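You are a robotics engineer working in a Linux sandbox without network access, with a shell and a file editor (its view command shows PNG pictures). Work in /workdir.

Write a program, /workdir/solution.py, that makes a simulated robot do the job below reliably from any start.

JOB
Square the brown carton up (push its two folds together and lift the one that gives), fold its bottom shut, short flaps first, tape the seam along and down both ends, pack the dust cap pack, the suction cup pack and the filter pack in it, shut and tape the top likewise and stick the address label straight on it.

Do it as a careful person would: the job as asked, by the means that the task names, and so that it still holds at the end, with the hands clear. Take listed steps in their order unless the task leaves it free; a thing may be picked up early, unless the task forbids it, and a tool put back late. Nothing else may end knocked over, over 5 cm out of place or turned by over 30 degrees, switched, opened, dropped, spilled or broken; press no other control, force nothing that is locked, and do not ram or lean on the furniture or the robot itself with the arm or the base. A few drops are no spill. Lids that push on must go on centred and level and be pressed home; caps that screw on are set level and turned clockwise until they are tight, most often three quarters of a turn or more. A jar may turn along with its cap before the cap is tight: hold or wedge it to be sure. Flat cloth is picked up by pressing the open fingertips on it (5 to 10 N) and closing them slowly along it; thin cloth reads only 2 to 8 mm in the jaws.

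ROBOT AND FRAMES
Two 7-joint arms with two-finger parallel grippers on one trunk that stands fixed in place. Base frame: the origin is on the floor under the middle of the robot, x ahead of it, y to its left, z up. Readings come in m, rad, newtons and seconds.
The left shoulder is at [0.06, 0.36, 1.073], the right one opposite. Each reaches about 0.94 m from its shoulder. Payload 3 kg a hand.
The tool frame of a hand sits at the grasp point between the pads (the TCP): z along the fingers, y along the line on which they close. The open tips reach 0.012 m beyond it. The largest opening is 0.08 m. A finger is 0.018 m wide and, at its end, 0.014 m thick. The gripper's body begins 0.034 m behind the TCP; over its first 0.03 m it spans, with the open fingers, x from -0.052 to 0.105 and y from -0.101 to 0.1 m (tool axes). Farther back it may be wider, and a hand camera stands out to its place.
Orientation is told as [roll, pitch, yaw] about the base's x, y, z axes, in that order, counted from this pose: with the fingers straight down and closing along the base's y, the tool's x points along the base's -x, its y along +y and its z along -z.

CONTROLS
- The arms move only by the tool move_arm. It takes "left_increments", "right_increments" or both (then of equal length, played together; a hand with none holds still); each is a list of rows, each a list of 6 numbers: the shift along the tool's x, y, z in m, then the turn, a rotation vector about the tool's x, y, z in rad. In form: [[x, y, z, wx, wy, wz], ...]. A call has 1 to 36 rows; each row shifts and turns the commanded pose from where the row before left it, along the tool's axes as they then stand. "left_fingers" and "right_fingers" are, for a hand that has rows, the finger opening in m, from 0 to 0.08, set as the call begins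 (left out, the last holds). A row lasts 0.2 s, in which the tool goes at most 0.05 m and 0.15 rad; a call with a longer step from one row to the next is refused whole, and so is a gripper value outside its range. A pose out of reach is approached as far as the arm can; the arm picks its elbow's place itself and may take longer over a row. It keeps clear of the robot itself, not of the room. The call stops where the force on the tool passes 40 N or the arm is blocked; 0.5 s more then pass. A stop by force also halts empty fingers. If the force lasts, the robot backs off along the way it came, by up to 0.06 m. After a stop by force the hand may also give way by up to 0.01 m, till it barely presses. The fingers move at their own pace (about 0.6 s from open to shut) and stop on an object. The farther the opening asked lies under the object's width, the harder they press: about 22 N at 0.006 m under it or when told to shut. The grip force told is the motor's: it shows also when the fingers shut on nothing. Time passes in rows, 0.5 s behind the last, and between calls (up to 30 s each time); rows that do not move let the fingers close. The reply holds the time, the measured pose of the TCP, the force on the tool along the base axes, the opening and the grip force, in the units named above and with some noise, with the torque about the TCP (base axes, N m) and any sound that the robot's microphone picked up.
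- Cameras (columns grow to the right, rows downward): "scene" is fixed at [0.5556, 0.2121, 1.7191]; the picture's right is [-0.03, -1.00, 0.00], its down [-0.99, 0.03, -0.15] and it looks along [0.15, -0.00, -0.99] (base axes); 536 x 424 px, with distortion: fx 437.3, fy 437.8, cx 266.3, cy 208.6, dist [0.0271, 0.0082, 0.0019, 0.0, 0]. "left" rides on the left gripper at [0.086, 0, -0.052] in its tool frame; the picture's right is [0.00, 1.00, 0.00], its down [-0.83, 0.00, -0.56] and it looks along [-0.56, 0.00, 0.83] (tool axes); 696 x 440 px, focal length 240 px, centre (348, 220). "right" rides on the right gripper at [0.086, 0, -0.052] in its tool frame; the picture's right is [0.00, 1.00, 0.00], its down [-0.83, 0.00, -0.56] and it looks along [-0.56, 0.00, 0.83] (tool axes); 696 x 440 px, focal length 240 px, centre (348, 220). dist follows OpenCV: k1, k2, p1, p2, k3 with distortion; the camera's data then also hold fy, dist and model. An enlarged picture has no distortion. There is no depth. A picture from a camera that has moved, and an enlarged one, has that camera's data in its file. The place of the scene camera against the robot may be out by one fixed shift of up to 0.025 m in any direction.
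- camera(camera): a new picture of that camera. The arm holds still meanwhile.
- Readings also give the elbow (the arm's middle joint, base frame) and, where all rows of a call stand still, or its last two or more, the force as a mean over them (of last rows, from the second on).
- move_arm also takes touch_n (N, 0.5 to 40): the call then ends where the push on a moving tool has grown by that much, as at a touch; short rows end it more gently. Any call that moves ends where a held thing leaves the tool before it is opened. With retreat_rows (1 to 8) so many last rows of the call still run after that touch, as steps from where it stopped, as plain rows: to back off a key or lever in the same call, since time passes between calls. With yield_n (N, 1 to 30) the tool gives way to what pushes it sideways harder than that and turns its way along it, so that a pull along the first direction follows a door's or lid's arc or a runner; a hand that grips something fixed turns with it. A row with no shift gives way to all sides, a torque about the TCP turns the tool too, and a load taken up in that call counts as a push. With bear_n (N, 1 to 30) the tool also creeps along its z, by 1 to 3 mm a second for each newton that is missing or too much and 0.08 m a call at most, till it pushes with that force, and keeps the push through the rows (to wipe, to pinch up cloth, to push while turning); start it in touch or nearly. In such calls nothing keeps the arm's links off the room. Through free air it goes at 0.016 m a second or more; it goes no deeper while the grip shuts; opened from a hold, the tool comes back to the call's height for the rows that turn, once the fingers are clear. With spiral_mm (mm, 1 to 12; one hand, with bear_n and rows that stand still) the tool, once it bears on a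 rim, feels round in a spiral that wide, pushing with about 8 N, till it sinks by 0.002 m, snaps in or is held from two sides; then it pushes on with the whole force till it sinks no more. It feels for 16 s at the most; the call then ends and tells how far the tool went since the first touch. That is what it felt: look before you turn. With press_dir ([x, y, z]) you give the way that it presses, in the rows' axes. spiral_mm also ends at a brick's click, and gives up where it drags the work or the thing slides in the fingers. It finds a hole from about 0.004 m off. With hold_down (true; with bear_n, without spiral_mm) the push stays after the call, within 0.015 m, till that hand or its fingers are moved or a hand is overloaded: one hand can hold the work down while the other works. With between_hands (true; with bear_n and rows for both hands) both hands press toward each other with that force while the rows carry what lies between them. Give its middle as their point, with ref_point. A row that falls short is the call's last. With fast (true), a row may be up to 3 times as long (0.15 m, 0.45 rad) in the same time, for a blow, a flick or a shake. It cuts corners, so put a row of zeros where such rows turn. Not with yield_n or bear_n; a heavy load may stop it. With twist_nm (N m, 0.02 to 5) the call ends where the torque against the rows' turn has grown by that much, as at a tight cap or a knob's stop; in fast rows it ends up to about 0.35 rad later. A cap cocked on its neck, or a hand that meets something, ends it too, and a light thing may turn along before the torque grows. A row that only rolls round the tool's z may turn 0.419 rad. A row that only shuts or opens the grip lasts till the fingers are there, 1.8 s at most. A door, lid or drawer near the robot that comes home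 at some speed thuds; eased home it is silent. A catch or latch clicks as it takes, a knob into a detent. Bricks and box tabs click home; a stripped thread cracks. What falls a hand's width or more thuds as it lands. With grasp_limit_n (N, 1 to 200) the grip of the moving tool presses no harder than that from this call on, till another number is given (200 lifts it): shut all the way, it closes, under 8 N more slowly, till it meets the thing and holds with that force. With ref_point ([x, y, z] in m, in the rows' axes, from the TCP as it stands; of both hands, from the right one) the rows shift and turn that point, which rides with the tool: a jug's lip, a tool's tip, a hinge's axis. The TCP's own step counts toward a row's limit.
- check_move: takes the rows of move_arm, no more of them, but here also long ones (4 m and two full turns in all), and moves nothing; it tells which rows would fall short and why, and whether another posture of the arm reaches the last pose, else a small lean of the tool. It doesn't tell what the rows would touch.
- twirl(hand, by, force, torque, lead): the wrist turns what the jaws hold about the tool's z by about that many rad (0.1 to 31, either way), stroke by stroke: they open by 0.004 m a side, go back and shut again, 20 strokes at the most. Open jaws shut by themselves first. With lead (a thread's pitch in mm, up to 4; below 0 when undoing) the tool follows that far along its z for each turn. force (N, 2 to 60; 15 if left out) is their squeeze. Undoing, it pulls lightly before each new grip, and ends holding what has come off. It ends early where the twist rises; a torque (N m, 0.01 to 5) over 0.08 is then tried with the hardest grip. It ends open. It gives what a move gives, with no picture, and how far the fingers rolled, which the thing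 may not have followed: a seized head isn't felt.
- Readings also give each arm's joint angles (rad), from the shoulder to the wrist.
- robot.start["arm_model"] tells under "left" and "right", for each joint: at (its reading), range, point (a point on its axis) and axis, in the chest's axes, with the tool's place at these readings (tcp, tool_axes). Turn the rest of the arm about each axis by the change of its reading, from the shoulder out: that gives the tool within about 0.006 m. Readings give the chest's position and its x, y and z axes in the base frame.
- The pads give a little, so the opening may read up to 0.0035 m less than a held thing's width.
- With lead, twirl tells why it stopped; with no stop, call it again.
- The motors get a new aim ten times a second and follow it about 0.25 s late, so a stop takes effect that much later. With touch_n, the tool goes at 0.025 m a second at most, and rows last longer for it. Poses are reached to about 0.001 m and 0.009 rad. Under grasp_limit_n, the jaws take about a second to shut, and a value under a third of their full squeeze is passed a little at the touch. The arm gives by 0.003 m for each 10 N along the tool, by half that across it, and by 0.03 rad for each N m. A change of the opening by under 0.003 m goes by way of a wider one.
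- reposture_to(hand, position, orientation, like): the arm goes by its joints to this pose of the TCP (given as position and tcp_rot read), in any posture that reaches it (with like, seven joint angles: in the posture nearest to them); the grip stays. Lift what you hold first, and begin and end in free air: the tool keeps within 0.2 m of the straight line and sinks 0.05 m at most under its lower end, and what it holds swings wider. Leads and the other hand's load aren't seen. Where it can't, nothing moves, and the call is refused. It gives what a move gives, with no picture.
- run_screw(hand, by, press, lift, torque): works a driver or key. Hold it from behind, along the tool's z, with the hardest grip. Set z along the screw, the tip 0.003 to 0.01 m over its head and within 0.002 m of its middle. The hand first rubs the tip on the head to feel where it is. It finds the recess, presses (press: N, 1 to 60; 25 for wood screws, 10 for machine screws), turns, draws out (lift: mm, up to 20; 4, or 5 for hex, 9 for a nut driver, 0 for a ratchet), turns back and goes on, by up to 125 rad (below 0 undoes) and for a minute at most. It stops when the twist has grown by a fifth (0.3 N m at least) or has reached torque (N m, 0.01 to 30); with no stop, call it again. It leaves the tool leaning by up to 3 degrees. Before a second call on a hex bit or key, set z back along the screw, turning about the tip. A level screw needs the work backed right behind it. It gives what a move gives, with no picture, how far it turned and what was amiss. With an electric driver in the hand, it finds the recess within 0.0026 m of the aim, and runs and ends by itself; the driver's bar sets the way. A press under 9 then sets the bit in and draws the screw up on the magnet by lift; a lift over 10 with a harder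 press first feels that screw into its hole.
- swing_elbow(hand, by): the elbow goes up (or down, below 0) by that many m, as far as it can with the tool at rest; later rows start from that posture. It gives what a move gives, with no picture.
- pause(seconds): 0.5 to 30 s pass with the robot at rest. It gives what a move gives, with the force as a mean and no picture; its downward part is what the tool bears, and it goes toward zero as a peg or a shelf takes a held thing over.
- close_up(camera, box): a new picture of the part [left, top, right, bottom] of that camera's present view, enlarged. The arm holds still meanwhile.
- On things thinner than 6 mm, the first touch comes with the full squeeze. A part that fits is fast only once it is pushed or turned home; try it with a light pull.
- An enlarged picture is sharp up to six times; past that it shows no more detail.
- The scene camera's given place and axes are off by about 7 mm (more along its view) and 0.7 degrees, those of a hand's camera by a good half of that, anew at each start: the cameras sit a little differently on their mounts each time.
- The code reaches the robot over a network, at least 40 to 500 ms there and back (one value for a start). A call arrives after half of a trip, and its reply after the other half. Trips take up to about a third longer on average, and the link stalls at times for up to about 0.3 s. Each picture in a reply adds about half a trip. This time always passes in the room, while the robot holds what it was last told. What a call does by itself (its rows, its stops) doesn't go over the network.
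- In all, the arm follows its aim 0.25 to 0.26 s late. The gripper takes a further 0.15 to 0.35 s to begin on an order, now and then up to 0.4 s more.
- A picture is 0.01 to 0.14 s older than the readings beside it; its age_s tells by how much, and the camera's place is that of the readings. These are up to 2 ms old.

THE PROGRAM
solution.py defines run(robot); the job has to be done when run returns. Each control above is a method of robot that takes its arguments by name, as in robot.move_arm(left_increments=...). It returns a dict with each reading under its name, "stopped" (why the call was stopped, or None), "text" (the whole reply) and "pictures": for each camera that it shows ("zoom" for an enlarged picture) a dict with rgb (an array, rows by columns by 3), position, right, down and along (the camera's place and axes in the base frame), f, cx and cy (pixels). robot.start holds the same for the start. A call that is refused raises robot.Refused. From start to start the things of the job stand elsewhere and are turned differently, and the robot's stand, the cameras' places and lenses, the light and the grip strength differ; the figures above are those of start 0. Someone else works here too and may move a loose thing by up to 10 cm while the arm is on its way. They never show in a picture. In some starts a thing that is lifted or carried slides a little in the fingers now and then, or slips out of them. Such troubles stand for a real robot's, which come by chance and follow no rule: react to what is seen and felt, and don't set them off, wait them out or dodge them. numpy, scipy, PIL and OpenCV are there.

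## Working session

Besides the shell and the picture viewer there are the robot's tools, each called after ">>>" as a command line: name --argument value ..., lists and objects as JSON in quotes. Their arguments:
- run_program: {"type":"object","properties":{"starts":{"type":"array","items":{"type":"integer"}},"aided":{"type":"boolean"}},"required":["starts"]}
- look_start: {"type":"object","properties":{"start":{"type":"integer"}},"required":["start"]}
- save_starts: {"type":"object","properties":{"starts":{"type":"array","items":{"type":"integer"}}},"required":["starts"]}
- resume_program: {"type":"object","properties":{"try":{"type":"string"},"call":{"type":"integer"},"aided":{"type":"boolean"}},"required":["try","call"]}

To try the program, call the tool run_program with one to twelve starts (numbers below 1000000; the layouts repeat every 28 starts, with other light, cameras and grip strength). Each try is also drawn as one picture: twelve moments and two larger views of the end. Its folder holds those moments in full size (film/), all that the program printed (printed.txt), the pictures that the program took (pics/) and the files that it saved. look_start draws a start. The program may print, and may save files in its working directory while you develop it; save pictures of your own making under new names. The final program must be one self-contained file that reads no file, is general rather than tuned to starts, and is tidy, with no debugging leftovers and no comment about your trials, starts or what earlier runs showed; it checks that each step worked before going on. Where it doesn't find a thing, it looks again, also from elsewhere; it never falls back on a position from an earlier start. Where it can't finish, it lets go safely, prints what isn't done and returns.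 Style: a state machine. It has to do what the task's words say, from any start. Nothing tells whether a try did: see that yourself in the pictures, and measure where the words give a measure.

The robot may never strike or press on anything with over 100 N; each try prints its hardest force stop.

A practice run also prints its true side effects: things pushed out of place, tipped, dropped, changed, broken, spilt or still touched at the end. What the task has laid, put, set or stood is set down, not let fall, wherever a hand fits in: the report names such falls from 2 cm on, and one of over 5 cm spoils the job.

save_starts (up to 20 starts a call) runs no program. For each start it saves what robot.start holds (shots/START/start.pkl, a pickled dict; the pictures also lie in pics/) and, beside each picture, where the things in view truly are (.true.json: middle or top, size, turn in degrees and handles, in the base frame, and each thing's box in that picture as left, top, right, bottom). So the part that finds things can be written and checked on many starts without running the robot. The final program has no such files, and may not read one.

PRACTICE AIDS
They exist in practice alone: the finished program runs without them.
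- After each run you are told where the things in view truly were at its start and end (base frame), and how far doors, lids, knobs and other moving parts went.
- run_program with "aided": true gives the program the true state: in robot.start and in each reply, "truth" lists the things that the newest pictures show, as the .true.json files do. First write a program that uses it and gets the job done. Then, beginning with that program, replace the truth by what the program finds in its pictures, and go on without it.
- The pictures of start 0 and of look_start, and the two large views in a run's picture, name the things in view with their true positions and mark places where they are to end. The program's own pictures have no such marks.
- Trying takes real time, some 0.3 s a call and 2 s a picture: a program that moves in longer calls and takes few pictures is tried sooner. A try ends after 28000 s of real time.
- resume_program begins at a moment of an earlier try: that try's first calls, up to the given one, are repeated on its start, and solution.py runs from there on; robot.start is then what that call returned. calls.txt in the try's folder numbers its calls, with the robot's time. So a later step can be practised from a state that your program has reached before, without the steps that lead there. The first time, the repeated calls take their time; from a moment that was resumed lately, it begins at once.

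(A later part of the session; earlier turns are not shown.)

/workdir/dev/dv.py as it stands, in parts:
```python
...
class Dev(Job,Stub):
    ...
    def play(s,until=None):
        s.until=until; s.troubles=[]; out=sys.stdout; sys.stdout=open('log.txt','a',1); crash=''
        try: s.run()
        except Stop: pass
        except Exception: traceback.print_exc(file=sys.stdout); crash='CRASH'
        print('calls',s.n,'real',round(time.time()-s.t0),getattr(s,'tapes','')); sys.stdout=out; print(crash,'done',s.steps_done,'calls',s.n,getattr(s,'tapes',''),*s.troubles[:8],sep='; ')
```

```bash
cd /workdir; wc -l src/*.py dev/*.py; cat src/a0_core.py src/b1_things.py
```

```text
   266 src/a0_core.py
    53 src/b1_things.py
   141 src/b2_edges.py
   170 src/b3_find.py
   120 src/b4_sight.py
   258 src/c0_moves.py
   160 src/c1_tools.py
   223 src/d0_packs.py
   257 src/e0_job.py
    77 dev/dm.py
    64 dev/dry.py
    91 dev/dv.py
     6 dev/ed.py
    14 dev/k1.py
    13 dev/k2.py
    14 dev/k3.py
    33 dev/k4.py
    14 dev/k5.py
    55 dev/kin.py
    19 dev/lay.py
    21 dev/lays.py
   177 dev/lib.py
    24 dev/long1.py
    29 dev/long2.py
    14 dev/mont.py
    15 dev/scan1.py
    24 dev/short1.py
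    33 dev/sq1.py
    34 dev/sq2.py
    29 dev/sq3.py
    27 dev/stand1.py
    18 dev/t1.py
    25 dev/t2.py
    25 dev/tape1.py
    29 dev/tape2.py
    29 dev/tape3.py
    12 dev/tp.py
  2613 total
import copy
import math
import re
from collections import Counter, namedtuple

import cv2
import numpy as np
from scipy.stats import theilslopes
from scipy.spatial.transform import Rotation

X, Y, Z = np.eye(3)
HANDS = ('left', 'right')
SIDE = {'left': 1, 'right': -1}
SHOULDER = {'left': np.array([0.06, 0.36, 1.073]), 'right': np.array([0.06, -0.36, 1.073])}
FINGERS_DOWN = np.diag([-1.0, 1.0, -1.0])
TABLE, ABOVE_ALL = 0.74, 1.06
REST = {'left': (0.52, 0.56, 1.1), 'right': (0.45, -0.4, 1.1)}


# ---------------------------------------------------------------- geometry

def vec(*values):
    return np.array(values, float)


def unit(v):
    return np.asarray(v, float) / np.linalg.norm(v)


def sin(degrees):
    return math.sin(math.radians(degrees))


def cos(degrees):
    return math.cos(math.radians(degrees))


def rot(axis, degrees):
    return cv2.Rodrigues(unit(axis) * math.radians(degrees))[0]


def heading(degrees):
    return vec(cos(degrees), sin(degrees), 0)


def bearing(v):
    return math.degrees(math.atan2(v[1], v[0]))


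def wrap(angle, middle=0.0, period=360.0):
    return (angle - middle + period / 2) % period - period / 2 + middle


def level(p, z):
    return vec(p[0], p[1], z)


def down(yaw=0.0):
    return rot(Z, yaw) @ FINGERS_DOWN


def axes(z, x):
    """The tool's axes with its z along z and its x as near to x as can be."""
    z = unit(z)
    x = unit(x - z * np.dot(x, z))
    return np.column_stack([x, np.cross(z, x), z])


def placed(point, local, R):
    """The tool pose with axes R that brings the tool's point `local` to `point`."""
    return point - R @ local, R


def tilt_and_yaw(hand, R):
    """Splits a tool orientation into a tilt and a yaw within the range of that hand's wrist."""
    axis = vec(R[1, 2], -R[0, 2], 0)
    size = np.linalg.norm(axis)
    tilt = axis / size * math.atan2(size, -R[2, 2]) if size > 1e-9 else np.zeros(3)
    upright = cv2.Rodrigues(-tilt)[0] @ R
    return np.r_[tilt, math.radians(wrap(bearing(-upright[:, 0]), -50 if hand == 'left' else 70))]


def from_tilt_and_yaw(w):
    return cv2.Rodrigues(w[:3])[0] @ down(math.degrees(w[3]))


RIM = np.array([(a, b, 0) for a in range(-2, 3) for b in range(-2, 3) if 2 in (abs(a), abs(b))]) / 4


class Block:
    """A box that stands on the table; its size is length (along its yaw), width and height."""

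    def __init__(self, middle, yaw, size):
        self.middle, self.yaw, self.size = level(middle, TABLE + size[2] / 2), yaw, np.array(size, float)
        self.axes = rot(Z, yaw)
        self.along, self.across = self.axes.T[:2]

    def at(self, along=0.0, across=0.0, up=0.0):
        return self.middle + along * self.along + across * self.across + up * Z

    def outline(self):
        """Points round its foot."""
        return level(self.middle, TABLE) + (RIM * self.size) @ self.axes.T

    def distance(self, points):
        """From the nearest of the points to the box; below zero inside."""
        beyond = ((points - self.middle) @ self.axes)
        beyond[:, :2] = abs(beyond[:, :2])
        beyond -= self.size / 2
        return float((np.linalg.norm(np.maximum(beyond, 0), axis=1) + np.minimum(beyond.max(axis=1), 0)).min())

    def gap_to(self, other):
        return min(self.distance(other.outline()), other.distance(self.outline()))


# ---------------------------------------------------------------- the arms

BODY = np.array([(side * x, y, z) for side in (-1, 1) for x, z in ((0.021, -0.034), (0.031, -0.075), (0.03, -0.108))
                 for y in np.linspace(-0.102, 0.102, 13)]
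                + [(x, y, z) for y in (-0.018, 0, 0.018)
                   for x, z in ((-0.054, -0.045), (-0.054, -0.085), (0.076, -0.062), (0.095, -0.049), (0.11, -0.069))]
                + [(0.046 * cos(a), 0.046 * sin(a), z) for a in range(0, 360, 30) for z in (-0.11, -0.16)])


def hand_points(pose, opening):
    """Points on the outside of a hand at this pose."""
    fingers = [(x, side * (opening / 2 + y), z) for x in (-0.009, 0.009) for side in (-1, 1)
               for y, z in ((0, 0.012), (0.0145, 0.012), (0.016, -0.01), (0.026, -0.022))]
    return pose[0] + np.vstack([BODY, fingers]) @ pose[1].T


def reach_left(hand, pose):
    """How much farther the arm could stretch at this pose; below zero also where the wrist cannot turn so far."""
    p, R = pose
    wrist = p - 0.2104 * R[:, 2] - SHOULDER[hand]
    depth = wrist @ R[:, 2]
    stretch = math.hypot(np.linalg.norm(wrist - depth * R[:, 2]) - 0.088, depth)
    yaw = math.degrees(tilt_and_yaw(hand, R)[3]) - bearing(wrist)
    return 0.715 - stretch if abs(yaw + 45 * SIDE[hand]) < 145 else -1.0


def within_reach(hand, p, R):
    """The pose, drawn toward the shoulder as far as the arm's length asks."""
    while -1 < reach_left(hand, (p, R)) < 0.012:
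        p = p + 0.005 * unit(level(SHOULDER[hand] - p, 0))
    return p, R


class Trouble(Exception):
    """A step did not go as planned."""


def require(condition, complaint):
    if not condition:
        raise Trouble(complaint)


class Arms:
    """Moves the hands through poses (position, axes) given in the base frame."""

    def __init__(self, robot):
        self.robot = robot
        self.reply = robot.start
        self.heard = ''

    def call(self, name, **arguments):
        try:
            reply = getattr(self.robot, name)(**arguments)
        except self.robot.Refused as refusal:
            raise Trouble(f'{name} was refused: {refusal}')
        if 'left_position' in reply:
            self.reply = reply
        self.heard += ' '.join(re.findall(r'heard: (.*)', reply['text']))
        return reply

    def pose(self, hand):
        turn = Rotation.from_euler('xyz', self.reply[hand + '_tcp_rot']).as_matrix()
        return vec(*self.reply[hand + '_position']), turn @ FINGERS_DOWN

    def point(self, hand, local):
        p, R = self.pose(hand)
        return p + R @ local

    def force(self, hand):
        return vec(*self.reply[hand + '_wrist_force'])

    def gap(self, hand):
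        return self.reply[hand + '_finger_gap']

    def _rows(self, ways, step, turn):
        """Rows of equal number for all hands; None in a pose keeps that part of the pose before."""
        now = {hand: self.pose(hand) for hand in ways}
        rows = {hand: [] for hand in ways}
        for i in range(max(map(len, ways.values()))):
            legs, count = {}, 1
            for hand, way in ways.items():
                p0, R0 = now[hand]
                p1, R1 = way[i] if i < len(way) else (None, None)
                p1, R1 = p0 if p1 is None else p1, R0 if R1 is None else R1
                w0, w1 = tilt_and_yaw(hand, R0), tilt_and_yaw(hand, R1)
                if np.trace(R0.T @ R1) > 1:
                    w1[3] = wrap(w1[3], w0[3], 2 * math.pi)
                swing = np.linalg.norm(w1[:3] - w0[:3])
                angle = math.hypot(swing, abs(w1[3] - w0[3]) + swing * min(1, np.linalg.norm(w0[:3] + w1[:3]) / 4))
                count = max(count, math.ceil(np.linalg.norm(p1 - p0) / step - 0.05), math.ceil(angle / turn - 0.05))
                legs[hand] = p0, p1, w0, w1
            for hand, (p0, p1, w0, w1) in legs.items():
                for k in range(1, count + 1):
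                    p, R = p0 + (p1 - p0) * k / count, from_tilt_and_yaw(w0 + (w1 - w0) * k / count)
                    before, turned = now[hand]
                    rows[hand].append([*(turned.T @ (p - before)), *Rotation.from_matrix(turned.T @ R).as_rotvec()])
                    now[hand] = p, R
        return rows

    def move(self, ways, fingers=None, step=0.04, turn=0.13, hold=0, press=None, **options):
        """Plays the ways {hand: [pose, ...]} together; tells whether a touch ended them.

        `press` is the direction of bear_n in the base frame."""
        rows = self._rows(ways, step, turn)
        rows = {hand: np.array(r + [[0.0] * 6] * hold).tolist() for hand, r in rows.items()}
        first = next(iter(rows))
        for i in range(0, len(rows[first]), 36):
            arguments = {hand + '_increments': r[i:i + 36] for hand, r in rows.items()}
            if fingers is not None and i == 0:
                arguments.update({hand + '_fingers': fingers[hand] if isinstance(fingers, dict) else fingers
                                  for hand in rows})
            if press is not None:
                arguments['press_dir'] = (self.pose(first)[1].T @ unit(press)).tolist()
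            reply = self.call('move_arm', **arguments, **options)
            if reply['stopped']:
                if 'touch_n' in options and 'as was asked' in reply['stopped']:
                    return True
                raise Trouble(reply['stopped'])
            for metres, radians in re.findall(r'short by ([\d.]+) m and ([\d.]+) rad', reply['text']):
                if float(metres) > 0.006 or float(radians) > 0.04:
                    raise Trouble('a pose was out of reach')
        return False

    def go(self, hand, *way, **options):
        return self.move({hand: list(way)}, **options)

    def shift(self, hand, by, **options):
        return self.go(hand, (self.pose(hand)[0] + by, None), **options)

    def shift_both(self, by, **options):
        return self.move({hand: [(self.pose(hand)[0] + by(hand), None)] for hand in HANDS}, **options)

    def travel(self, goals, **options):
        """Brings the hands {hand: pose} to their poses by way of a height that clears everything on the table."""
        def high(hand, p, R):
            return within_reach(hand, level(p, max(p[2], ABOVE_ALL)), R)

        self.move({hand: [high(hand, *self.pose(hand)), high(hand, *goal), within_reach(hand, *goal)]
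                   for hand, goal in goals.items()}, **options)

    def withdraw(self, *hands):
        self.travel({hand: (vec(*REST[hand]), down(-20 * SIDE[hand])) for hand in hands})

    def grip(self, hand, opening, rows=5, **options):
        self.go(hand, (None, None), fingers=opening, hold=rows - 1, **options)

    def reposture(self, hand, pose, like):
        turn = Rotation.from_matrix(pose[1] @ FINGERS_DOWN).as_euler('xyz')
        reply = self.call('reposture_to', hand=hand, position=pose[0].tolist(), orientation=turn.tolist(), like=list(like))
        if reply['stopped']:
            raise Trouble(reply['stopped'])


# ---------------------------------------------------------------- the things

LONG, SHORT, FLAP, CARD = 0.2235, 0.153, 0.075, 0.004
SHORT_CREASE, LONG_CREASE = 0.0445, 0.0485
FLAT = (0.37, 0.246, 0.011)
PACKS = {'dust cap pack': (0.085, 0.052, 0.04), 'suction cup pack': (0.08, 0.05, 0.036), 'filter pack': (0.09, 0.048, 0.032)}
GUN = (0.307, 0.125, 0.058)
LABEL, FEEDER = (0.114, 0.076, 0.075), (0.118, 0.12, 0.075)

# How the squared carton can stand: the size of its hull, and the middle of its walls (along from the hull's, above the table).
Stance = namedtuple('Stance', 'size offset height top')
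TUBE = Stance((0.247, 0.157, 0.2275), 0.0, 0.1135, 'wall')
UPENDED = Stance((0.2275, 0.157, 0.247), 0.0, 0.1235, 'open')
UPENDED_SHUT = Stance((0.2275, 0.157, 0.174), 0.0, 0.1235, 'shut')
ON_END = Stance((0.174, 0.157, 0.2275), 0.0365, 0.1135, 'wall')
UPRIGHT = Stance((0.2275, 0.157, 0.174), 0.0, 0.0505, 'open')
UPRIGHT_WIDE = Stance((0.2275, 0.157, 0.174), 0.0, 0.0505, 'left flap out')
UPRIGHT_SHUT = Stance((0.2275, 0.157, 0.101), 0.0, 0.0505, 'shut')


class Carton(Block):
    """The squared carton; its middle is that of its walls, and its long walls run along its yaw.

    Its skew is how many degrees its corners are off square."""

    def __init__(self, middle, yaw, stance, skew=0.0):
        super().__init__(middle, yaw, stance.size)
        self.stance, self.skew = stance, skew
        self.hull = Block(self.at(-stance.offset), yaw, stance.size)
        self.middle = level(middle, TABLE + stance.height)


Table = namedtuple('Table', 'near right left')
TABLE_LENGTH = 1.2


class Hold:
    """How far a held thing has slid and turned from where it was meant to lie in the tool frame."""

    def __init__(self, slide=(0.0, 0.0, 0.0), turn=0.0):
        self.slide, self.angle, self.turn = vec(*slide), turn, rot(Y, turn)

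    def point(self, local):
        return self.slide + self.turn @ local

    def placed(self, point, local, R):
        return placed(point, self.point(local), R @ self.turn.T)


def corners(block):
    return block.middle + np.array([(a, b, c) for a in (-1, 1) for b in (-1, 1) for c in (-1, 1)]) * block.size / 2 @ block.axes.T
```

```bash
cd /workdir; cat dev/dv.py; cat dev/dm.py
```

```text
import sys, glob, pickle, time, os, inspect, traceback
sys.path.insert(0,'/workdir/dev')
for _f in sorted(glob.glob('/workdir/src/[a-y]*.py')): exec(compile(open(_f).read(),_f,'exec'))
np.set_printoptions(precision=3, suppress=True, linewidth=200)
def true_carton(b):
    T=b.truth; g=lambda *ks: next((np.array(T[k]['centre']) for k in ks if k in T),None)
    f,k,l,r=g('brown carton'),g('brown carton back wall'),g('brown carton left wall'),g('brown carton right wall')
    if abs(l[2]-r[2])<.1: return (l+r)/2,wrap(bearing(l-r),0,180)
    return (f+k+l+r)/4,wrap(bearing(f-k)-90,0,180)
def err(b,t,period=360): return np.r_[(b.middle-t.middle)[:2]*1000,wrap(b.yaw-t.yaw,0,period)]
class Stop(Exception): pass
class Stub:
    def true_flat(s):
        t=s.truth['brown carton inside']; e=heading(t['yaw']); return Block(vec(*t['top'])+0.042*np.cross(Z,e)+0.075*e,t['yaw'],FLAT)
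    def true_label(s):
        t=s.truth['address label']; return Block(t['centre'],t['yaw']+90,LABEL)
    def true_pack(s,name):
        t=s.truth.get(name,dict(centre=(0,0),yaw=0)); return Block(t['centre'],t['yaw'],PACKS[name])
    def true_gun(s):
        t=s.truth.get('red tape gun',dict(centre=(0,0),yaw=0)); return Block(t['centre'],t['yaw'],GUN)
SKIP=('call','move','go','shift','shift_both','<lambda>','wrapped','<genexpr>','<listcomp>','run','play','<module>','view','w')
class Dev(Job,Stub):
    "logs every call and every fit; truth is used for the log only"
    until=None
    def __init__(s, robot):
        super().__init__(robot); s.truth={}; s.n=0; s.note(robot.start); s.ang=''; s.t0=time.time(); s.ref=None
        G=globals()
        for fn in ('flat_in','gun_in','label_in','carton_in','pack_in','handle_in','mount_error','hold_in','tape_shows'):
            G.setdefault('_'+fn,G[fn]); G[fn]=s.logged(fn,G['_'+fn])
        for st in [k for k,v in Job.__dict__.items() if inspect.isfunction(v) and v.__code__.co_argcount==1 and k not in('run','__init__')]: setattr(s,st,s.state(st))
    def state(s,st):
        f=getattr(s,st)
        def w():
            if st==s.until: raise Stop()
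            print('== #%d %s t=%d real=%d'%(s.n,st,s.reply['time_s'],time.time()-s.t0))
            try: return f()
            except Trouble as e:
                print('TROUBLE #%d'%s.n,st,e); s.troubles.append('#%d %s: %s'%(s.n,st,str(e)[:50])); raise
        return w
    def logged(s,fn,f):
        def w(*a,**k):
            t0=time.process_time(); r=f(*a,**k); dt=time.process_time()-t0
            try:
                if fn=='mount_error': print('FIT',fn,r)
                elif fn=='tape_shows': s.tapes=getattr(s,'tapes','')+'.#'[bool(r)]
                elif fn in('handle_in','hold_in'):
                    h=r if fn=='handle_in' else r[0]; print('FIT #%d'%s.n,fn,h and (h.slide*1000).round(1),h and round(h.angle,1),'' if fn=='handle_in' else round(r[1],2),end=' ')
                    hand='left' if fn=='handle_in' else 'right'; g=s.truth['red tape gun' if hand=='left' else 'address label']; p,R=s.pose(hand); c=R.T@(g['centre']-p)
                    if hand=='left': d=R.T@(g['handles'][0]-p)-c; sig=-math.degrees(math.atan2(d[2],d[0])); print('true',((c-rot(Y,sig)@vec(-.037,.019,.004))*1000).round(1),round(sig,1))
                    else: print('true',c,g['yaw'],g['tilt'])
                else:
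                    b=r[0]; print('FIT #%d'%s.n,fn,a[1] if fn=='pack_in' else '',len(a[0]),b.middle[:2],round(b.yaw,1),np.round(r[1:],2),'cpu %.1f'%dt,end=' ')
                    if fn!='pack_in': print('guess',err(b,a[1]).round(0),end=' ')
                    if fn=='carton_in': print(b.stance.top,b.size[2],'skew',round(b.skew,1),end=' ')
                    t={'flat_in':s.true_flat,'gun_in':s.true_gun,'label_in':s.true_label,'pack_in':lambda:s.true_pack(a[1]),'carton_in':lambda:Carton(*true_carton(s),b.stance)}[fn]()
                    print('err',err(b,t,180).round(1))
            except Exception: print()
            return r
        return w
    def note(s,r):
        for t in r.get('truth',[]) or []: s.truth[t['name']]=t
    def where(s): return '>'.join([f.function for f in inspect.stack(0) if f.function not in SKIP and '/src/' in f.filename][:3][::-1])
    def call(s,name,**kw):
        s.n+=1; r=super().call(name,**kw); s.note(r); o=['#%d'%s.n,s.where()]
        if name!='move_arm': o.append(name)
        o+=[f'{k[:5]}={kw[k]:.3g}' for k in ('bear_n','touch_n') if k in kw]
        for h in HANDS:
            if h+'_increments' in kw or abs(s.force(h)).max()>2.5:
                p,F,C=s.pose(h)[0],vec(*s.reply.get(h+'_mean force',s.force(h))),s.carton
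                if h=='left' and s.gun_in_hand: p=s.point(h,GUN_HOLD.point(ROLLER)); F=F+4.3*Z
                if C: p,F=(p-C.middle)@C.axes,F@C.axes
                o.append(h[0].upper()+'(%d %d %d) F(%.1f %.1f %.1f) g%.1f'%(*(p*1000).round(),*F,s.gap(h)*1000))
                if h=='left' and s.gun_in_hand: o.append('T%.2f'%np.dot(s.reply['left_wrist_torque'],C.across))
        if r['stopped'] and 'as was asked' not in r['stopped']: o.append('STOP '+r['stopped'][:70])
        for l in r['text'].split('\n'):
            if 'out of reach' in l: o.append('REACH '+l[l.find('('):][:100])
            if 'heard' in l: o.append(l[:60])
        a=s.angles()
        if a!=s.ang: o.append('{'+a+'}'); s.ang=a
        print(*o); return r
    def angles(s): return ' '.join('%s=%s'%(''.join(w[0] for w in n.split()[2:]),round(t['now'])) for n,t in sorted(s.truth.items()) if 'now' in t and ('flap' in n or 'left' in n) and abs(t['now'])>1.5)
    def view(s,hand,*a):
        v=super().view(hand,*a)
        pickle.dump(dict(hand=hand,where=s.where(),jpg=cv2.imencode('.png',v.rgb)[1],position=v.position,axes=v.axes,focal=v.focal,centre=v.centre,open=np.packbits(v.open>0),wood=s.wood[hand],truth=dict(s.truth),poses={h:s.pose(h) for h in HANDS},gaps={h:s.gap(h) for h in HANDS},carton=s.carton,gun=s.gun,label=s.label,packs=dict(s.packs),flat=s.flat,table=s.table),open('v%03d.pkl'%s.n,'wb'))
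        return v
    def play(s,until=None):
        s.until=until; s.troubles=[]; out=sys.stdout; sys.stdout=open('log.txt','a',1); crash=''
        try: s.run()
        except Stop: pass
        except Exception: traceback.print_exc(file=sys.stdout); crash='CRASH'
        print('calls',s.n,'real',round(time.time()-s.t0),getattr(s,'tapes','')); sys.stdout=out; print(crash,'done',s.steps_done,'calls',s.n,getattr(s,'tapes',''),*s.troubles[:8],sep='; ')
from dv import *
import json, warnings; warnings.simplefilter('ignore')
def mkview(d): return View(d['rgb'],d['position'],d['axes'],d['focal'],d['centre'])
def picview(p): return View(p['rgb'],vec(*p['position']),np.column_stack([p[k] for k in('right','down','along')]),p['f'],vec(p['cx'],p['cy']))
def load(f):
    d=pickle.load(open(f,'rb')); d['views']={k:mkview(v) for k,v in d['views'].items()}; d['f']=f; d['what']=d.get('name'); d['run']=f.split('/')[-2]; d['k']=int(d['run'].split('start')[1]); d['name']=d['run'].replace('_start','s')+'/'+f.split('/')[-1][1:4]; return d
def dumps(tag,pat='0[7-9]*'): return [load(f) for f in sorted(glob.glob('/workdir/runs/%s/d???_%s.pkl'%(pat,tag)))]
def sheet(ims,cols,w,names=None,out='/workdir/view/a.png'):
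    L=[]
    for i,im in enumerate(ims):
        im=np.ascontiguousarray(np.clip(im,0,255).astype(np.uint8)); 
        if im.ndim==2: im=np.dstack([im]*3)
        im=cv2.resize(im,(w,int(im.shape[0]*w/im.shape[1])),interpolation=cv2.INTER_AREA)
        if names: cv2.putText(im,names[i],(4,14),0,0.45,(255,255,0),1)
        L.append(im)
    rows=[]
    for i in range(0,len(L),cols):
        r=L[i:i+cols]; h=max(x.shape[0] for x in r)
        rows.append(np.hstack([np.pad(x,((0,h-x.shape[0]),(0,0),(0,0))) for x in r]+[np.zeros((h,w,3),np.uint8)]*(cols-len(r))))
    cv2.imwrite(out,np.vstack(rows)[:,:,::-1])
def draw(v,E,im=None,col=(0,255,0),gamma=1):
    im=(255*(v.rgb/255.)**gamma).astype(np.uint8) if im is None else im
    for e in E:
        s=v.position-e[0]
        if max(e[3]@s,e[4]@s)>0: cv2.line(im,*[tuple(np.clip(v.pixels(q)*16,-1e5,1e5).round().astype(int).tolist()) for q in e[:2]],col,1,cv2.LINE_AA,4)
    return im
def shots(ks=range(36)):
    for k in ks:
        st=pickle.load(open('/workdir/shots/%d/start.pkl'%k,'rb')); T={}
        for c in ('scene','left','right'):
            j=json.load(open('/workdir/shots/%d/pics/000_%s.true.json'%(k,c)))
            for t in (j if isinstance(j,list) else j.get('things',j.get('truth'))): T[t['name']]=t
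        poses={h:(vec(*st[h+'_position']),Rotation.from_euler('xyz',st[h+'_tcp_rot']).as_matrix()@FINGERS_DOWN) for h in HANDS}
        yield dict(name='sh%d'%k,truth=T,poses=poses,views={h:picview(st['pictures'][h]) for h in HANDS},start=st,k=k)
CAL=pickle.load(open('/workdir/dev/cal.pkl','rb'))
def cal(d,key,h=None):
    h=h or key; v=d['views'][key]
    if d['run']>'080': return v
    e=CAL[d['k'],h]; R=v.axes@CAMERA_AXES.T
    return View(v.rgb,v.position+R@(e[:3]-BIAS),v.axes@rot(Z,e[3]),v.focal,v.centre)
BIAS=vec(0,0,0)
class Tr(Stub):
    def __init__(s,d): s.truth=d['truth']; s.packs={}
def ortho(v,b,z,ha,hb,res=.0005):
    A,B=np.meshgrid(np.arange(-ha,ha,res),np.arange(hb,-hb,-res))
    return sample(v.rgb.astype(np.float32),v.pixels(level(b.middle,z)+A[...,None]*b.along+B[...,None]*b.across))
def ticks(im,ha,hb,res=.0005,step=.02):
    im=np.ascontiguousarray(np.clip(im,0,255).astype(np.uint8))
    for a in np.arange(-.2,.21,step):
        x,y=int(round((a+ha)/res)),int(round((hb-a)/res))
        cv2.putText(im,'%d'%round(a*1000),(x-8,10),0,.3,(0,0,255),1); cv2.putText(im,'%d'%round(a*1000),(0,y+3),0,.3,(0,0,255),1)
        for b in np.arange(-.2,.21,step): cv2.circle(im,(x,int(round((hb-b)/res))),1,(0,255,0),-1)
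    return im
def prep(d,key,h=None,wood=vec(0,.26,.4)):
    h=h or key; v=cal(d,key,h); v.colour=v.colour-wood.astype(np.float32); p,R=d['poses'][h]; g=d['gaps'][h]
    for s in (-1,1): v.hide(p+np.array([(x,s*(g/2+y),z) for x in (-.013,.013) for y,z in ((-.002,.014),(.017,.014),(-.002,-.008),(.04,-.034),(.01,-.034))])@R.T)
    o=[x for x in HANDS if x!=h][0]; P=hand_points(d['poses'][o],d['gaps'][o])
    for part in (P[:len(BODY)],P[len(BODY):]):
        part=part[(part-v.position)@v.axes[:,2]>.03]
        if len(part)>2: v.hide(part)
    return v
def stance(d):
    g=d['guess'].stance
    if isinstance(g,Stance): return g
    n=int(d['name'][-3:]); L=[s for s in (TUBE,UPENDED,UPENDED_SHUT,ON_END,UPRIGHT,UPRIGHT_SHUT) if s[:3]==g]
    return UPRIGHT_WIDE if L[0] is UPRIGHT and n>250 else L[0]

def vw(run,n):
    f=glob.glob('/workdir/runs/%s/v%03d.pkl'%(run.replace('s','_start'),n))[0]; d=pickle.load(open(f,'rb'))
    v=View(cv2.imdecode(d['jpg'],1),d['position'],d['axes'],d['focal'],d['centre']); v.colour-=d['wood']; v.open=np.unpackbits(d['open']).reshape(440,696).astype(np.float32); v.d=d; v.name='%s/%d'%(run,n); return v
def vws(pat,where):
    out=[]
    for f in sorted(glob.glob('/workdir/runs/%s/log.txt'%pat)):
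        for l in open(f):
            w=l.split()
            if len(w)>2 and w[2]=='camera' and re.search(where,w[1]): out.append(vw(f.split('/')[-2].replace('_start','s'),int(w[0][1:])))
    return out
```

```bash
cd /workdir; cat > solution.py <<'E'
import sys; sys.path.insert(0,'/workdir/dev')
from dv import *
def run(robot): Dev(robot).play()
E
cat src/e0_job.py src/b4_sight.py
```

```text
# ---------------------------------------------------------------- the job

WORK_YAW = 32
STEPS = ('square the carton', 'shut and tape the bottom', 'pack the three packs', 'shut and tape the top', 'stick the label on')

# The state in which to go on after a setback, where it is not the same again.
AFTER_SETBACK = {'square_carton': 'check_square', 'check_square': 'align_carton', 'shut': 'shut_again', 'tape': 'shut_again',
                 'check_tape': 'shut_again'}


class Job(Packing):
    """A state machine: each state is a method that does one step, checks it and returns the name of the next."""

    def __init__(self, robot):
        super().__init__(robot)
        self.steps_done, self.spot, self.gun_home, self.gun_in_hand = 0, None, None, False

    def run(self):
        state, visits, setbacks = 'survey', Counter(), Counter()
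        while state:
            try:
                visits[state] += 1
                require(visits[state] < 30, 'it gets no further')
                state = getattr(self, state)()
            except Trouble as trouble:
                print(f'{state}: {trouble}')
                setbacks[state] += 1
                state = AFTER_SETBACK.get(state, state) if self.recover() and setbacks[state] < 4 else None
        if self.steps_done < len(STEPS):
            print('Not done:', ', '.join(STEPS[self.steps_done:]))

    def recover(self):
        """Puts down what is held, lifts the hands clear and looks for a pack that was lost; tells whether that worked."""
        for _ in range(3):
            try:
                self.let_go()
                if self.carried:
                    self.find_lost_pack(self.carried[0])
                return True
            except Trouble as trouble:
                print(f'recovering: {trouble}')
        return False

    def let_go(self):
        if self.gun_in_hand and self.gap('left') > 0.012:
            self.shift('left', max(0.02, 1.02 - self.point('left', ROLLER)[2]) * Z, step=0.02)
            self.put_gun_down(self.gun)
        self.gun_in_hand = False
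        if self.carried and self.holds_pack():
            self.set_down(self.packs[self.carried[0]])
        for hand in HANDS:
            p, R = self.pose(hand)
            if p[2] < ABOVE_ALL - 0.01:
                self.go(hand, within_reach(hand, p - 0.015 * R[:, 2] + 0.02 * Z, R), step=0.005, fingers=min(0.08, self.gap(hand) + 0.012))
        self.withdraw(*HANDS)

    def find_lost_pack(self, name):
        if self.carton and self.packs_in_carton(name):
            self.packed[name] = self.packs.pop(name)
        else:
            self.packs[name] = self.search_pack(name, shapes(name))
        self.carried = None

    # ------------------------------------------------------------ parts of several states

    def bring(self, spot, yaw):
        """Looks for the carton and sets it on the spot, if it is not there."""
        for _ in range(3):
            self.carton = self.find_carton(self.carton)
            goal = Carton(spot, yaw, self.carton.stance)
            if apart(self.carton, goal) < 0.02 and abs(self.carton.yaw - yaw) < 5:
                return
            low = self.carton.middle[2] < TABLE + 0.1
            self.carry(self.carton, goal, 0, (-0.03, 0.038 if low else 0))
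            self.carton = goal
        raise Trouble('the carton does not stay on its spot')

    def tip(self, stance, grip=(0, 0)):
        goal = Carton(self.spot, 0, stance)
        self.carry(self.carton, goal, 90, grip)
        self.carton = goal

    def packs_in_carton(self, name):
        """Whether the pack's colour shows on the carton's floor."""
        self.travel({'left': (level(self.carton.at(0, 0.12), 1.07), side_axes('left', self.carton.across, -Z, 90))}, fingers=0.08)
        view = self.view('left')
        floor = grid((0, 0, 0), (0.09, 0.05, 0), (0.004, 0.004, 1)) @ self.carton.axes.T + self.carton.middle
        colours = sample(view.colour, view.pixels(floor))
        return np.mean(likeness(name, colours) * (colours[:, 0] > 4)) > 0.03

    # ------------------------------------------------------------ states

    def survey(self):
        self.overview(OVERVIEWS[0])
        for hand in HANDS:
            self.calibrate(hand)
        views = self.overview(OVERVIEWS[0])
        self.find_table(views)
        near, right, left = self.table
        self.spot = vec(near + 0.095, 0.19 - 0.8 * max(0, near - 0.53), 0)
        middle = vec(near + 0.22, (right + left) / 2, 0)
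        self.flat = self.search('flat carton', lambda views: flat_in(views, Block(middle - 0.07 * X - 0.1 * Y, -90, FLAT), (0.15, 0.24, 60)),
                                0.14, seen=views)
        self.gun = self.search('tape gun', lambda views: gun_in(views[:1], Block(middle + 0.25 * Y, 0, GUN), (0.18, 0.27, 60)),
                               0.35, seen=views)
        self.label = self.search('label', lambda views: label_in(views[1:], Block(middle - 0.35 * Y, 0, LABEL), (0.18, 0.27, 56)),
                                 0.3, seen=views)
        views = views[1:] + self.overview(OVERVIEWS[1])
        self.packs = {name: self.search_pack(name, [size], views) for name, size in PACKS.items()}
        return 'align_carton'

    def align_carton(self):
        """Slides the flat carton to where both hands reach its folds; packs on that way are moved first."""
        self.carton = None
        goal = Block(self.spot + vec(0.005, 0.1, 0), -90, FLAT)
        way = sliding_way(self.flat, goal, self.fixtures(), self.packs.values())
        blocking = [name for name, pack in self.packs.items() if min(place.gap_to(pack) for place in way[1:]) < 0.005]
        if blocking and self.improve(blocking, True):
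            return 'align_carton'
        self.withdraw('right')
        self.flat = self.find_flat(self.flat)
        if apart(self.flat, goal) < 0.012 and abs(self.flat.yaw - goal.yaw) < 4:
            return 'clear_packs'
        if apart(self.flat, way[0]) < 0.012:
            self.drag(sliding_way(self.flat, goal, self.fixtures(), self.packs.values()))
            self.flat = self.find_flat(goal)
        return 'align_carton'

    def clear_packs(self):
        waiting = [name for name, pack in self.packs.items() if self.in_the_way(pack)]
        if waiting:
            require(self.improve(waiting, True), f'the {waiting[0]} cannot be moved out of the way')
            return 'clear_packs'
        self.withdraw('right')
        before, self.flat = self.flat, self.find_flat(self.flat)
        return 'square_carton' if apart(before, self.flat) < 0.01 else 'align_carton'

    def square_carton(self):
        self.push_open(self.flat)
        self.bend_walls(self.flat, 132)
        return 'check_square'

    def check_square(self):
        self.carton = self.find_carton(Carton(self.flat.at(0.095), self.flat.yaw + 90, TUBE))
        require(abs(self.carton.skew) < 12, 'the carton does not stay square')
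        self.steps_done = 1
        return 'upend_carton'

    def upend_carton(self):
        self.tip(UPENDED)
        return 'turn_to_work'

    def turn_to_work(self):
        self.bring(self.spot, WORK_YAW)
        return 'shut' if self.packs and self.carton.stance is UPENDED else 'make_room' if self.packs else 'shut'

    def shut(self):
        carton, top = self.carton, not self.packs
        self.carton = Carton(carton.middle, carton.yaw, UPRIGHT_SHUT if top else UPENDED_SHUT)
        self.fold_short_flaps(carton)
        self.cover_short_flaps(carton)
        self.fold_long_flaps(carton, -48 if top else 0)
        return 'tape'

    def shut_again(self):
        """Presses down long flaps that have sprung up part of the way."""
        self.bring(self.spot, WORK_YAW)
        self.go('right', *[on_long_flap('right', self.carton, 30, reach, 0.02, 50) for reach in (0.13, FLAP)], fingers=0.002)
        self.fold_long_flaps(self.carton, 10)
        return 'tape'

    def tape(self):
        self.carton = self.find_carton(self.carton, ['left'])
        for _ in range(3):
            self.gun = self.find_gun(self.gun)
            self.gun_home = self.gun_home or self.gun
            nearer = within_reach('left', *gun_grasp(self.gun))[0] - gun_grasp(self.gun)[0]
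            if np.linalg.norm(nearer) > 0.006:
                self.gun = self.find_gun(self.slide_gun(self.gun, nearer))
            self.grip_gun(self.gun)
            self.gun_in_hand = True
            self.raise_gun(self.gun, self.carton)
            hold = self.gun_hold()
            slipped = abs(hold.angle - GUN_HOLD.angle), np.linalg.norm(hold.slide)
            usable = slipped[0] < 9 and slipped[1] < 0.012
            if usable:
                self.lay_tape(self.carton, GUN_HOLD if slipped[0] < 1.5 and slipped[1] < 0.003 else hold)
            self.put_gun_down(self.gun)
            self.gun_in_hand = False
            if usable:
                return 'check_tape'
        raise Trouble('the tape gun keeps slipping')

    def check_tape(self):
        self.carton = self.find_carton(self.carton)
        missing = self.missing_tape(self.carton)
        print('no tape shows on the ' + ' and the '.join(missing)) if missing else None
        self.steps_done += 1
        return 'turn_on_end' if self.packs else 'take_label_off'

    def turn_on_end(self):
        self.bring(self.spot, 0)
        self.tip(ON_END)
        return 'turn_upright'

    def turn_upright(self):
        self.carton = self.find_carton(self.carton)
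        self.tip(UPRIGHT, (-0.036, 0))
        return 'turn_to_work'

    def make_room(self):
        carton, self.carton = self.carton, Carton(self.carton.middle, self.carton.yaw, UPRIGHT_WIDE)
        self.open_left_flap(carton)
        return 'pack'

    def pack(self):
        self.carton = self.find_carton(self.carton)
        if not self.packs:
            self.steps_done = 3
            return 'turn_to_work'
        name = next(iter(self.packs))
        grasp = self.packing_grasp(name, self.packs[name])
        if grasp is None:
            require(self.improve([name], False), f'the {name} cannot be reached')
        elif self.hover(name, 'left', grasp.aimed(self.packs[name])):
            self.lift(name, grasp)
            _, along, roll = PLACES[name]
            below = self.packed['suction cup pack'].size[2] if name == 'filter pack' else 0
            self.lower_into(self.carton, along, roll, TABLE + 0.009 + below + self.packs[name].size[2] + 0.0003 * roll)
            require(self.packs_in_carton(name), f'the {name} does not show in the carton')
            self.packed[name], self.carried = self.packs.pop(name), None
        return 'pack'

    def take_label_off(self):
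        hand = np.vstack([hand_points(label_grasp(self.label, back), 0.056) for back in (0, 0.04)])
        spots = [self.spot + shift * Y for shift in np.arange(0, 0.1, 0.02)]
        self.bring(max(spots, key=lambda spot: min(0.025, Carton(spot, WORK_YAW, UPRIGHT_SHUT).hull.distance(hand))), WORK_YAW)
        self.withdraw('left')
        self.label = self.find_label(self.label)
        self.take_label(self.label)
        return 'stick_label'

    def stick_label(self):
        self.lay_label(self.carton, self.label_hold(self.carton))
        self.carton = self.find_carton(self.carton)
        self.steps_done = 5
        return 'finish'

    def finish(self):
        self.withdraw(*HANDS)
        return None


def run(robot):
    Job(robot).run()


# ---------------------------------------------------------------- looking

# Places (x, y, z, yaw) from which the hands see the whole table.
OVERVIEWS = ({'left': (0.6, 0.47, 1.08, 0), 'right': (0.6, 0.03, 1.08, 0)},
             {'left': (0.72, 0.33, 1.08, -80), 'right': (0.66, -0.16, 1.08, 60)},
             {'left': (0.62, 0.68, 1.1, -20), 'right': (0.66, 0.05, 1.1, 165)})
NEAR = (0.11, 0.11, 30)
FINGER = ((-0.002, 0.014), (0.017, 0.014), (-0.002, -0.008), (0.04, -0.034), (0.01, -0.034))


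def side_axes(hand, across, toward, slant):
    """A hand at its side of the carton, pointing along `toward` and inward, its camera outside."""
    outward = SIDE[hand] * across
    return axes(toward * sin(slant) - outward * cos(slant), outward)


def apart(one, other):
    return np.linalg.norm((one.middle - other.middle)[:2])


class Sight(Arms):

    def __init__(self, robot):
        super().__init__(robot)
        self.mount = {hand: np.zeros(4) for hand in HANDS}
        self.wood = {hand: np.zeros(3, np.float32) for hand in HANDS}
        self.table = None

    def view(self, hand, hide_fingers=True):
        """A new picture from that hand, with colours told against the table's and the hands left out."""
        picture = self.call('camera', camera=hand)['pictures'][hand]
        p, R = self.pose(hand)
        view = View(picture['rgb'], vec(*picture['position']) + R @ self.mount[hand][:3],
                    np.column_stack([picture[key] for key in ('right', 'down', 'along')]) @ rot(Z, self.mount[hand][3]),
                    picture['f'], vec(picture['cx'], picture['cy']))
        view.colour -= self.wood[hand]
        for side in (-1, 1) if hide_fingers else ():
            view.hide(p + np.array([(x, side * (self.gap(hand) / 2 + y), z) for x in (-0.013, 0.013) for y, z in FINGER]) @ R.T)
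        other = HANDS[hand == 'left']
        for part in np.split(hand_points(self.pose(other), self.gap(other)), [len(BODY)]):
            view.hide(part)
        return view

    def overview(self, places, hands=HANDS):
        self.travel({hand: (vec(*places[hand][:3]), down(places[hand][3])) for hand in hands}, fingers=0.08)
        return [self.view(hand) for hand in hands]

    def calibrate(self, hand):
        """Measures how that hand's camera sits on it."""
        self.mount[hand] = np.zeros(4)
        for places in OVERVIEWS:
            self.travel({hand: (vec(*places[hand][:3]), down(places[hand][3]))}, fingers=0.08)
            error = mount_error(self.view(hand, False), self.pose(hand))
            if error is not None:
                self.mount[hand] = error
                return
        raise Trouble(f'the {hand} camera does not show its fingers')

    def search(self, what, fit, least, hands=HANDS, seen=()):
        """Tries the views at hand, then looks over the table from one side after another, until the fit is good."""
        for places in (None,) * bool(seen) + OVERVIEWS:
            found, contrast = fit(self.overview(places, hands) if places else seen)
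            if contrast > least:
                return found
        raise Trouble(f'the {what} is not to be seen')

    def track(self, what, guess, look, fit, least, hands=HANDS):
        """Looks at a thing from near; follows it if it has been moved, and searches for it if it is gone."""
        for _ in range(4):
            found, contrast = fit(look(guess), guess, NEAR)
            if contrast < least:
                found = self.search(what, lambda views: fit(views, guess, (0.17, 0.22, 50)), 0.7 * least, hands)
            elif apart(found, guess) < 0.04 and abs(found.yaw - guess.yaw) < 15:
                return found
            guess = found
        raise Trouble(f'the {what} is not to be seen clearly')

    def find_table(self, views):
        def fit(views):
            return locate(views, TABLE_EDGES, (0.55, -0.18, 0), (0.15, 0.15, 0), (0.01, 0.01, 1), 0.003)

        near, right, _ = self.search('table', fit, 0.12, seen=views)
        self.table = Table(near, right, right + TABLE_LENGTH)
        points = grid((near + 0.18, right + 0.5, TABLE), (0.15, 0.45, 0), (0.01, 0.01, 1))
        for hand, view in zip(HANDS, views):
            pixels = view.pixels(points)
            wood = np.median(sample(view.colour, pixels)[sample(view.open, pixels) > 0.99], axis=0) * np.float32([0, 1, 1])
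            self.wood[hand] += wood
            view.colour -= wood

    def find_flat(self, guess):
        def look(flat):
            self.travel({'left': (level(flat.middle - 0.1 * X, 1.02), down())}, fingers=0.08)
            return [self.view('left')]

        return self.track('flat carton', guess, look, flat_in, 0.2)

    def look_at(self, carton, hands=HANDS):
        self.travel({hand: (level(carton.hull.at(0, SIDE[hand] * 0.12), TABLE + carton.size[2] + 0.16),
                            side_axes(hand, carton.across, -Z, 90)) for hand in hands}, fingers=0.08)
        return [self.view(hand) for hand in hands]

    def find_carton(self, guess, hands=HANDS):
        return self.track('carton', guess, lambda carton: self.look_at(carton, hands), carton_in, 0.17, hands)

    def missing_tape(self, carton):
        """The names of the faces on which the tape does not show all along."""
        top, missing = carton.at(up=LONG_CREASE + CARD / 2), []
        views = self.look_at(carton)
        if not all(tape_shows(views, top + along * carton.along, carton.across) for along in np.linspace(-0.1, 0.1, 9)):
            missing.append('seam')
        self.withdraw('right')
        for name, way in (('near end', -1), ('far end', 1)):
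            self.travel({'left': (level(carton.at(way * 0.13), top[2] + 0.06), down(carton.yaw - 90 - way * 90))})
            views = [self.view('left')]
            if not all(tape_shows(views, top + way * (LONG + CARD) / 2 * carton.along - depth * Z, carton.across) for depth in (0.015, 0.035)):
                missing.append(name)
        return missing
```

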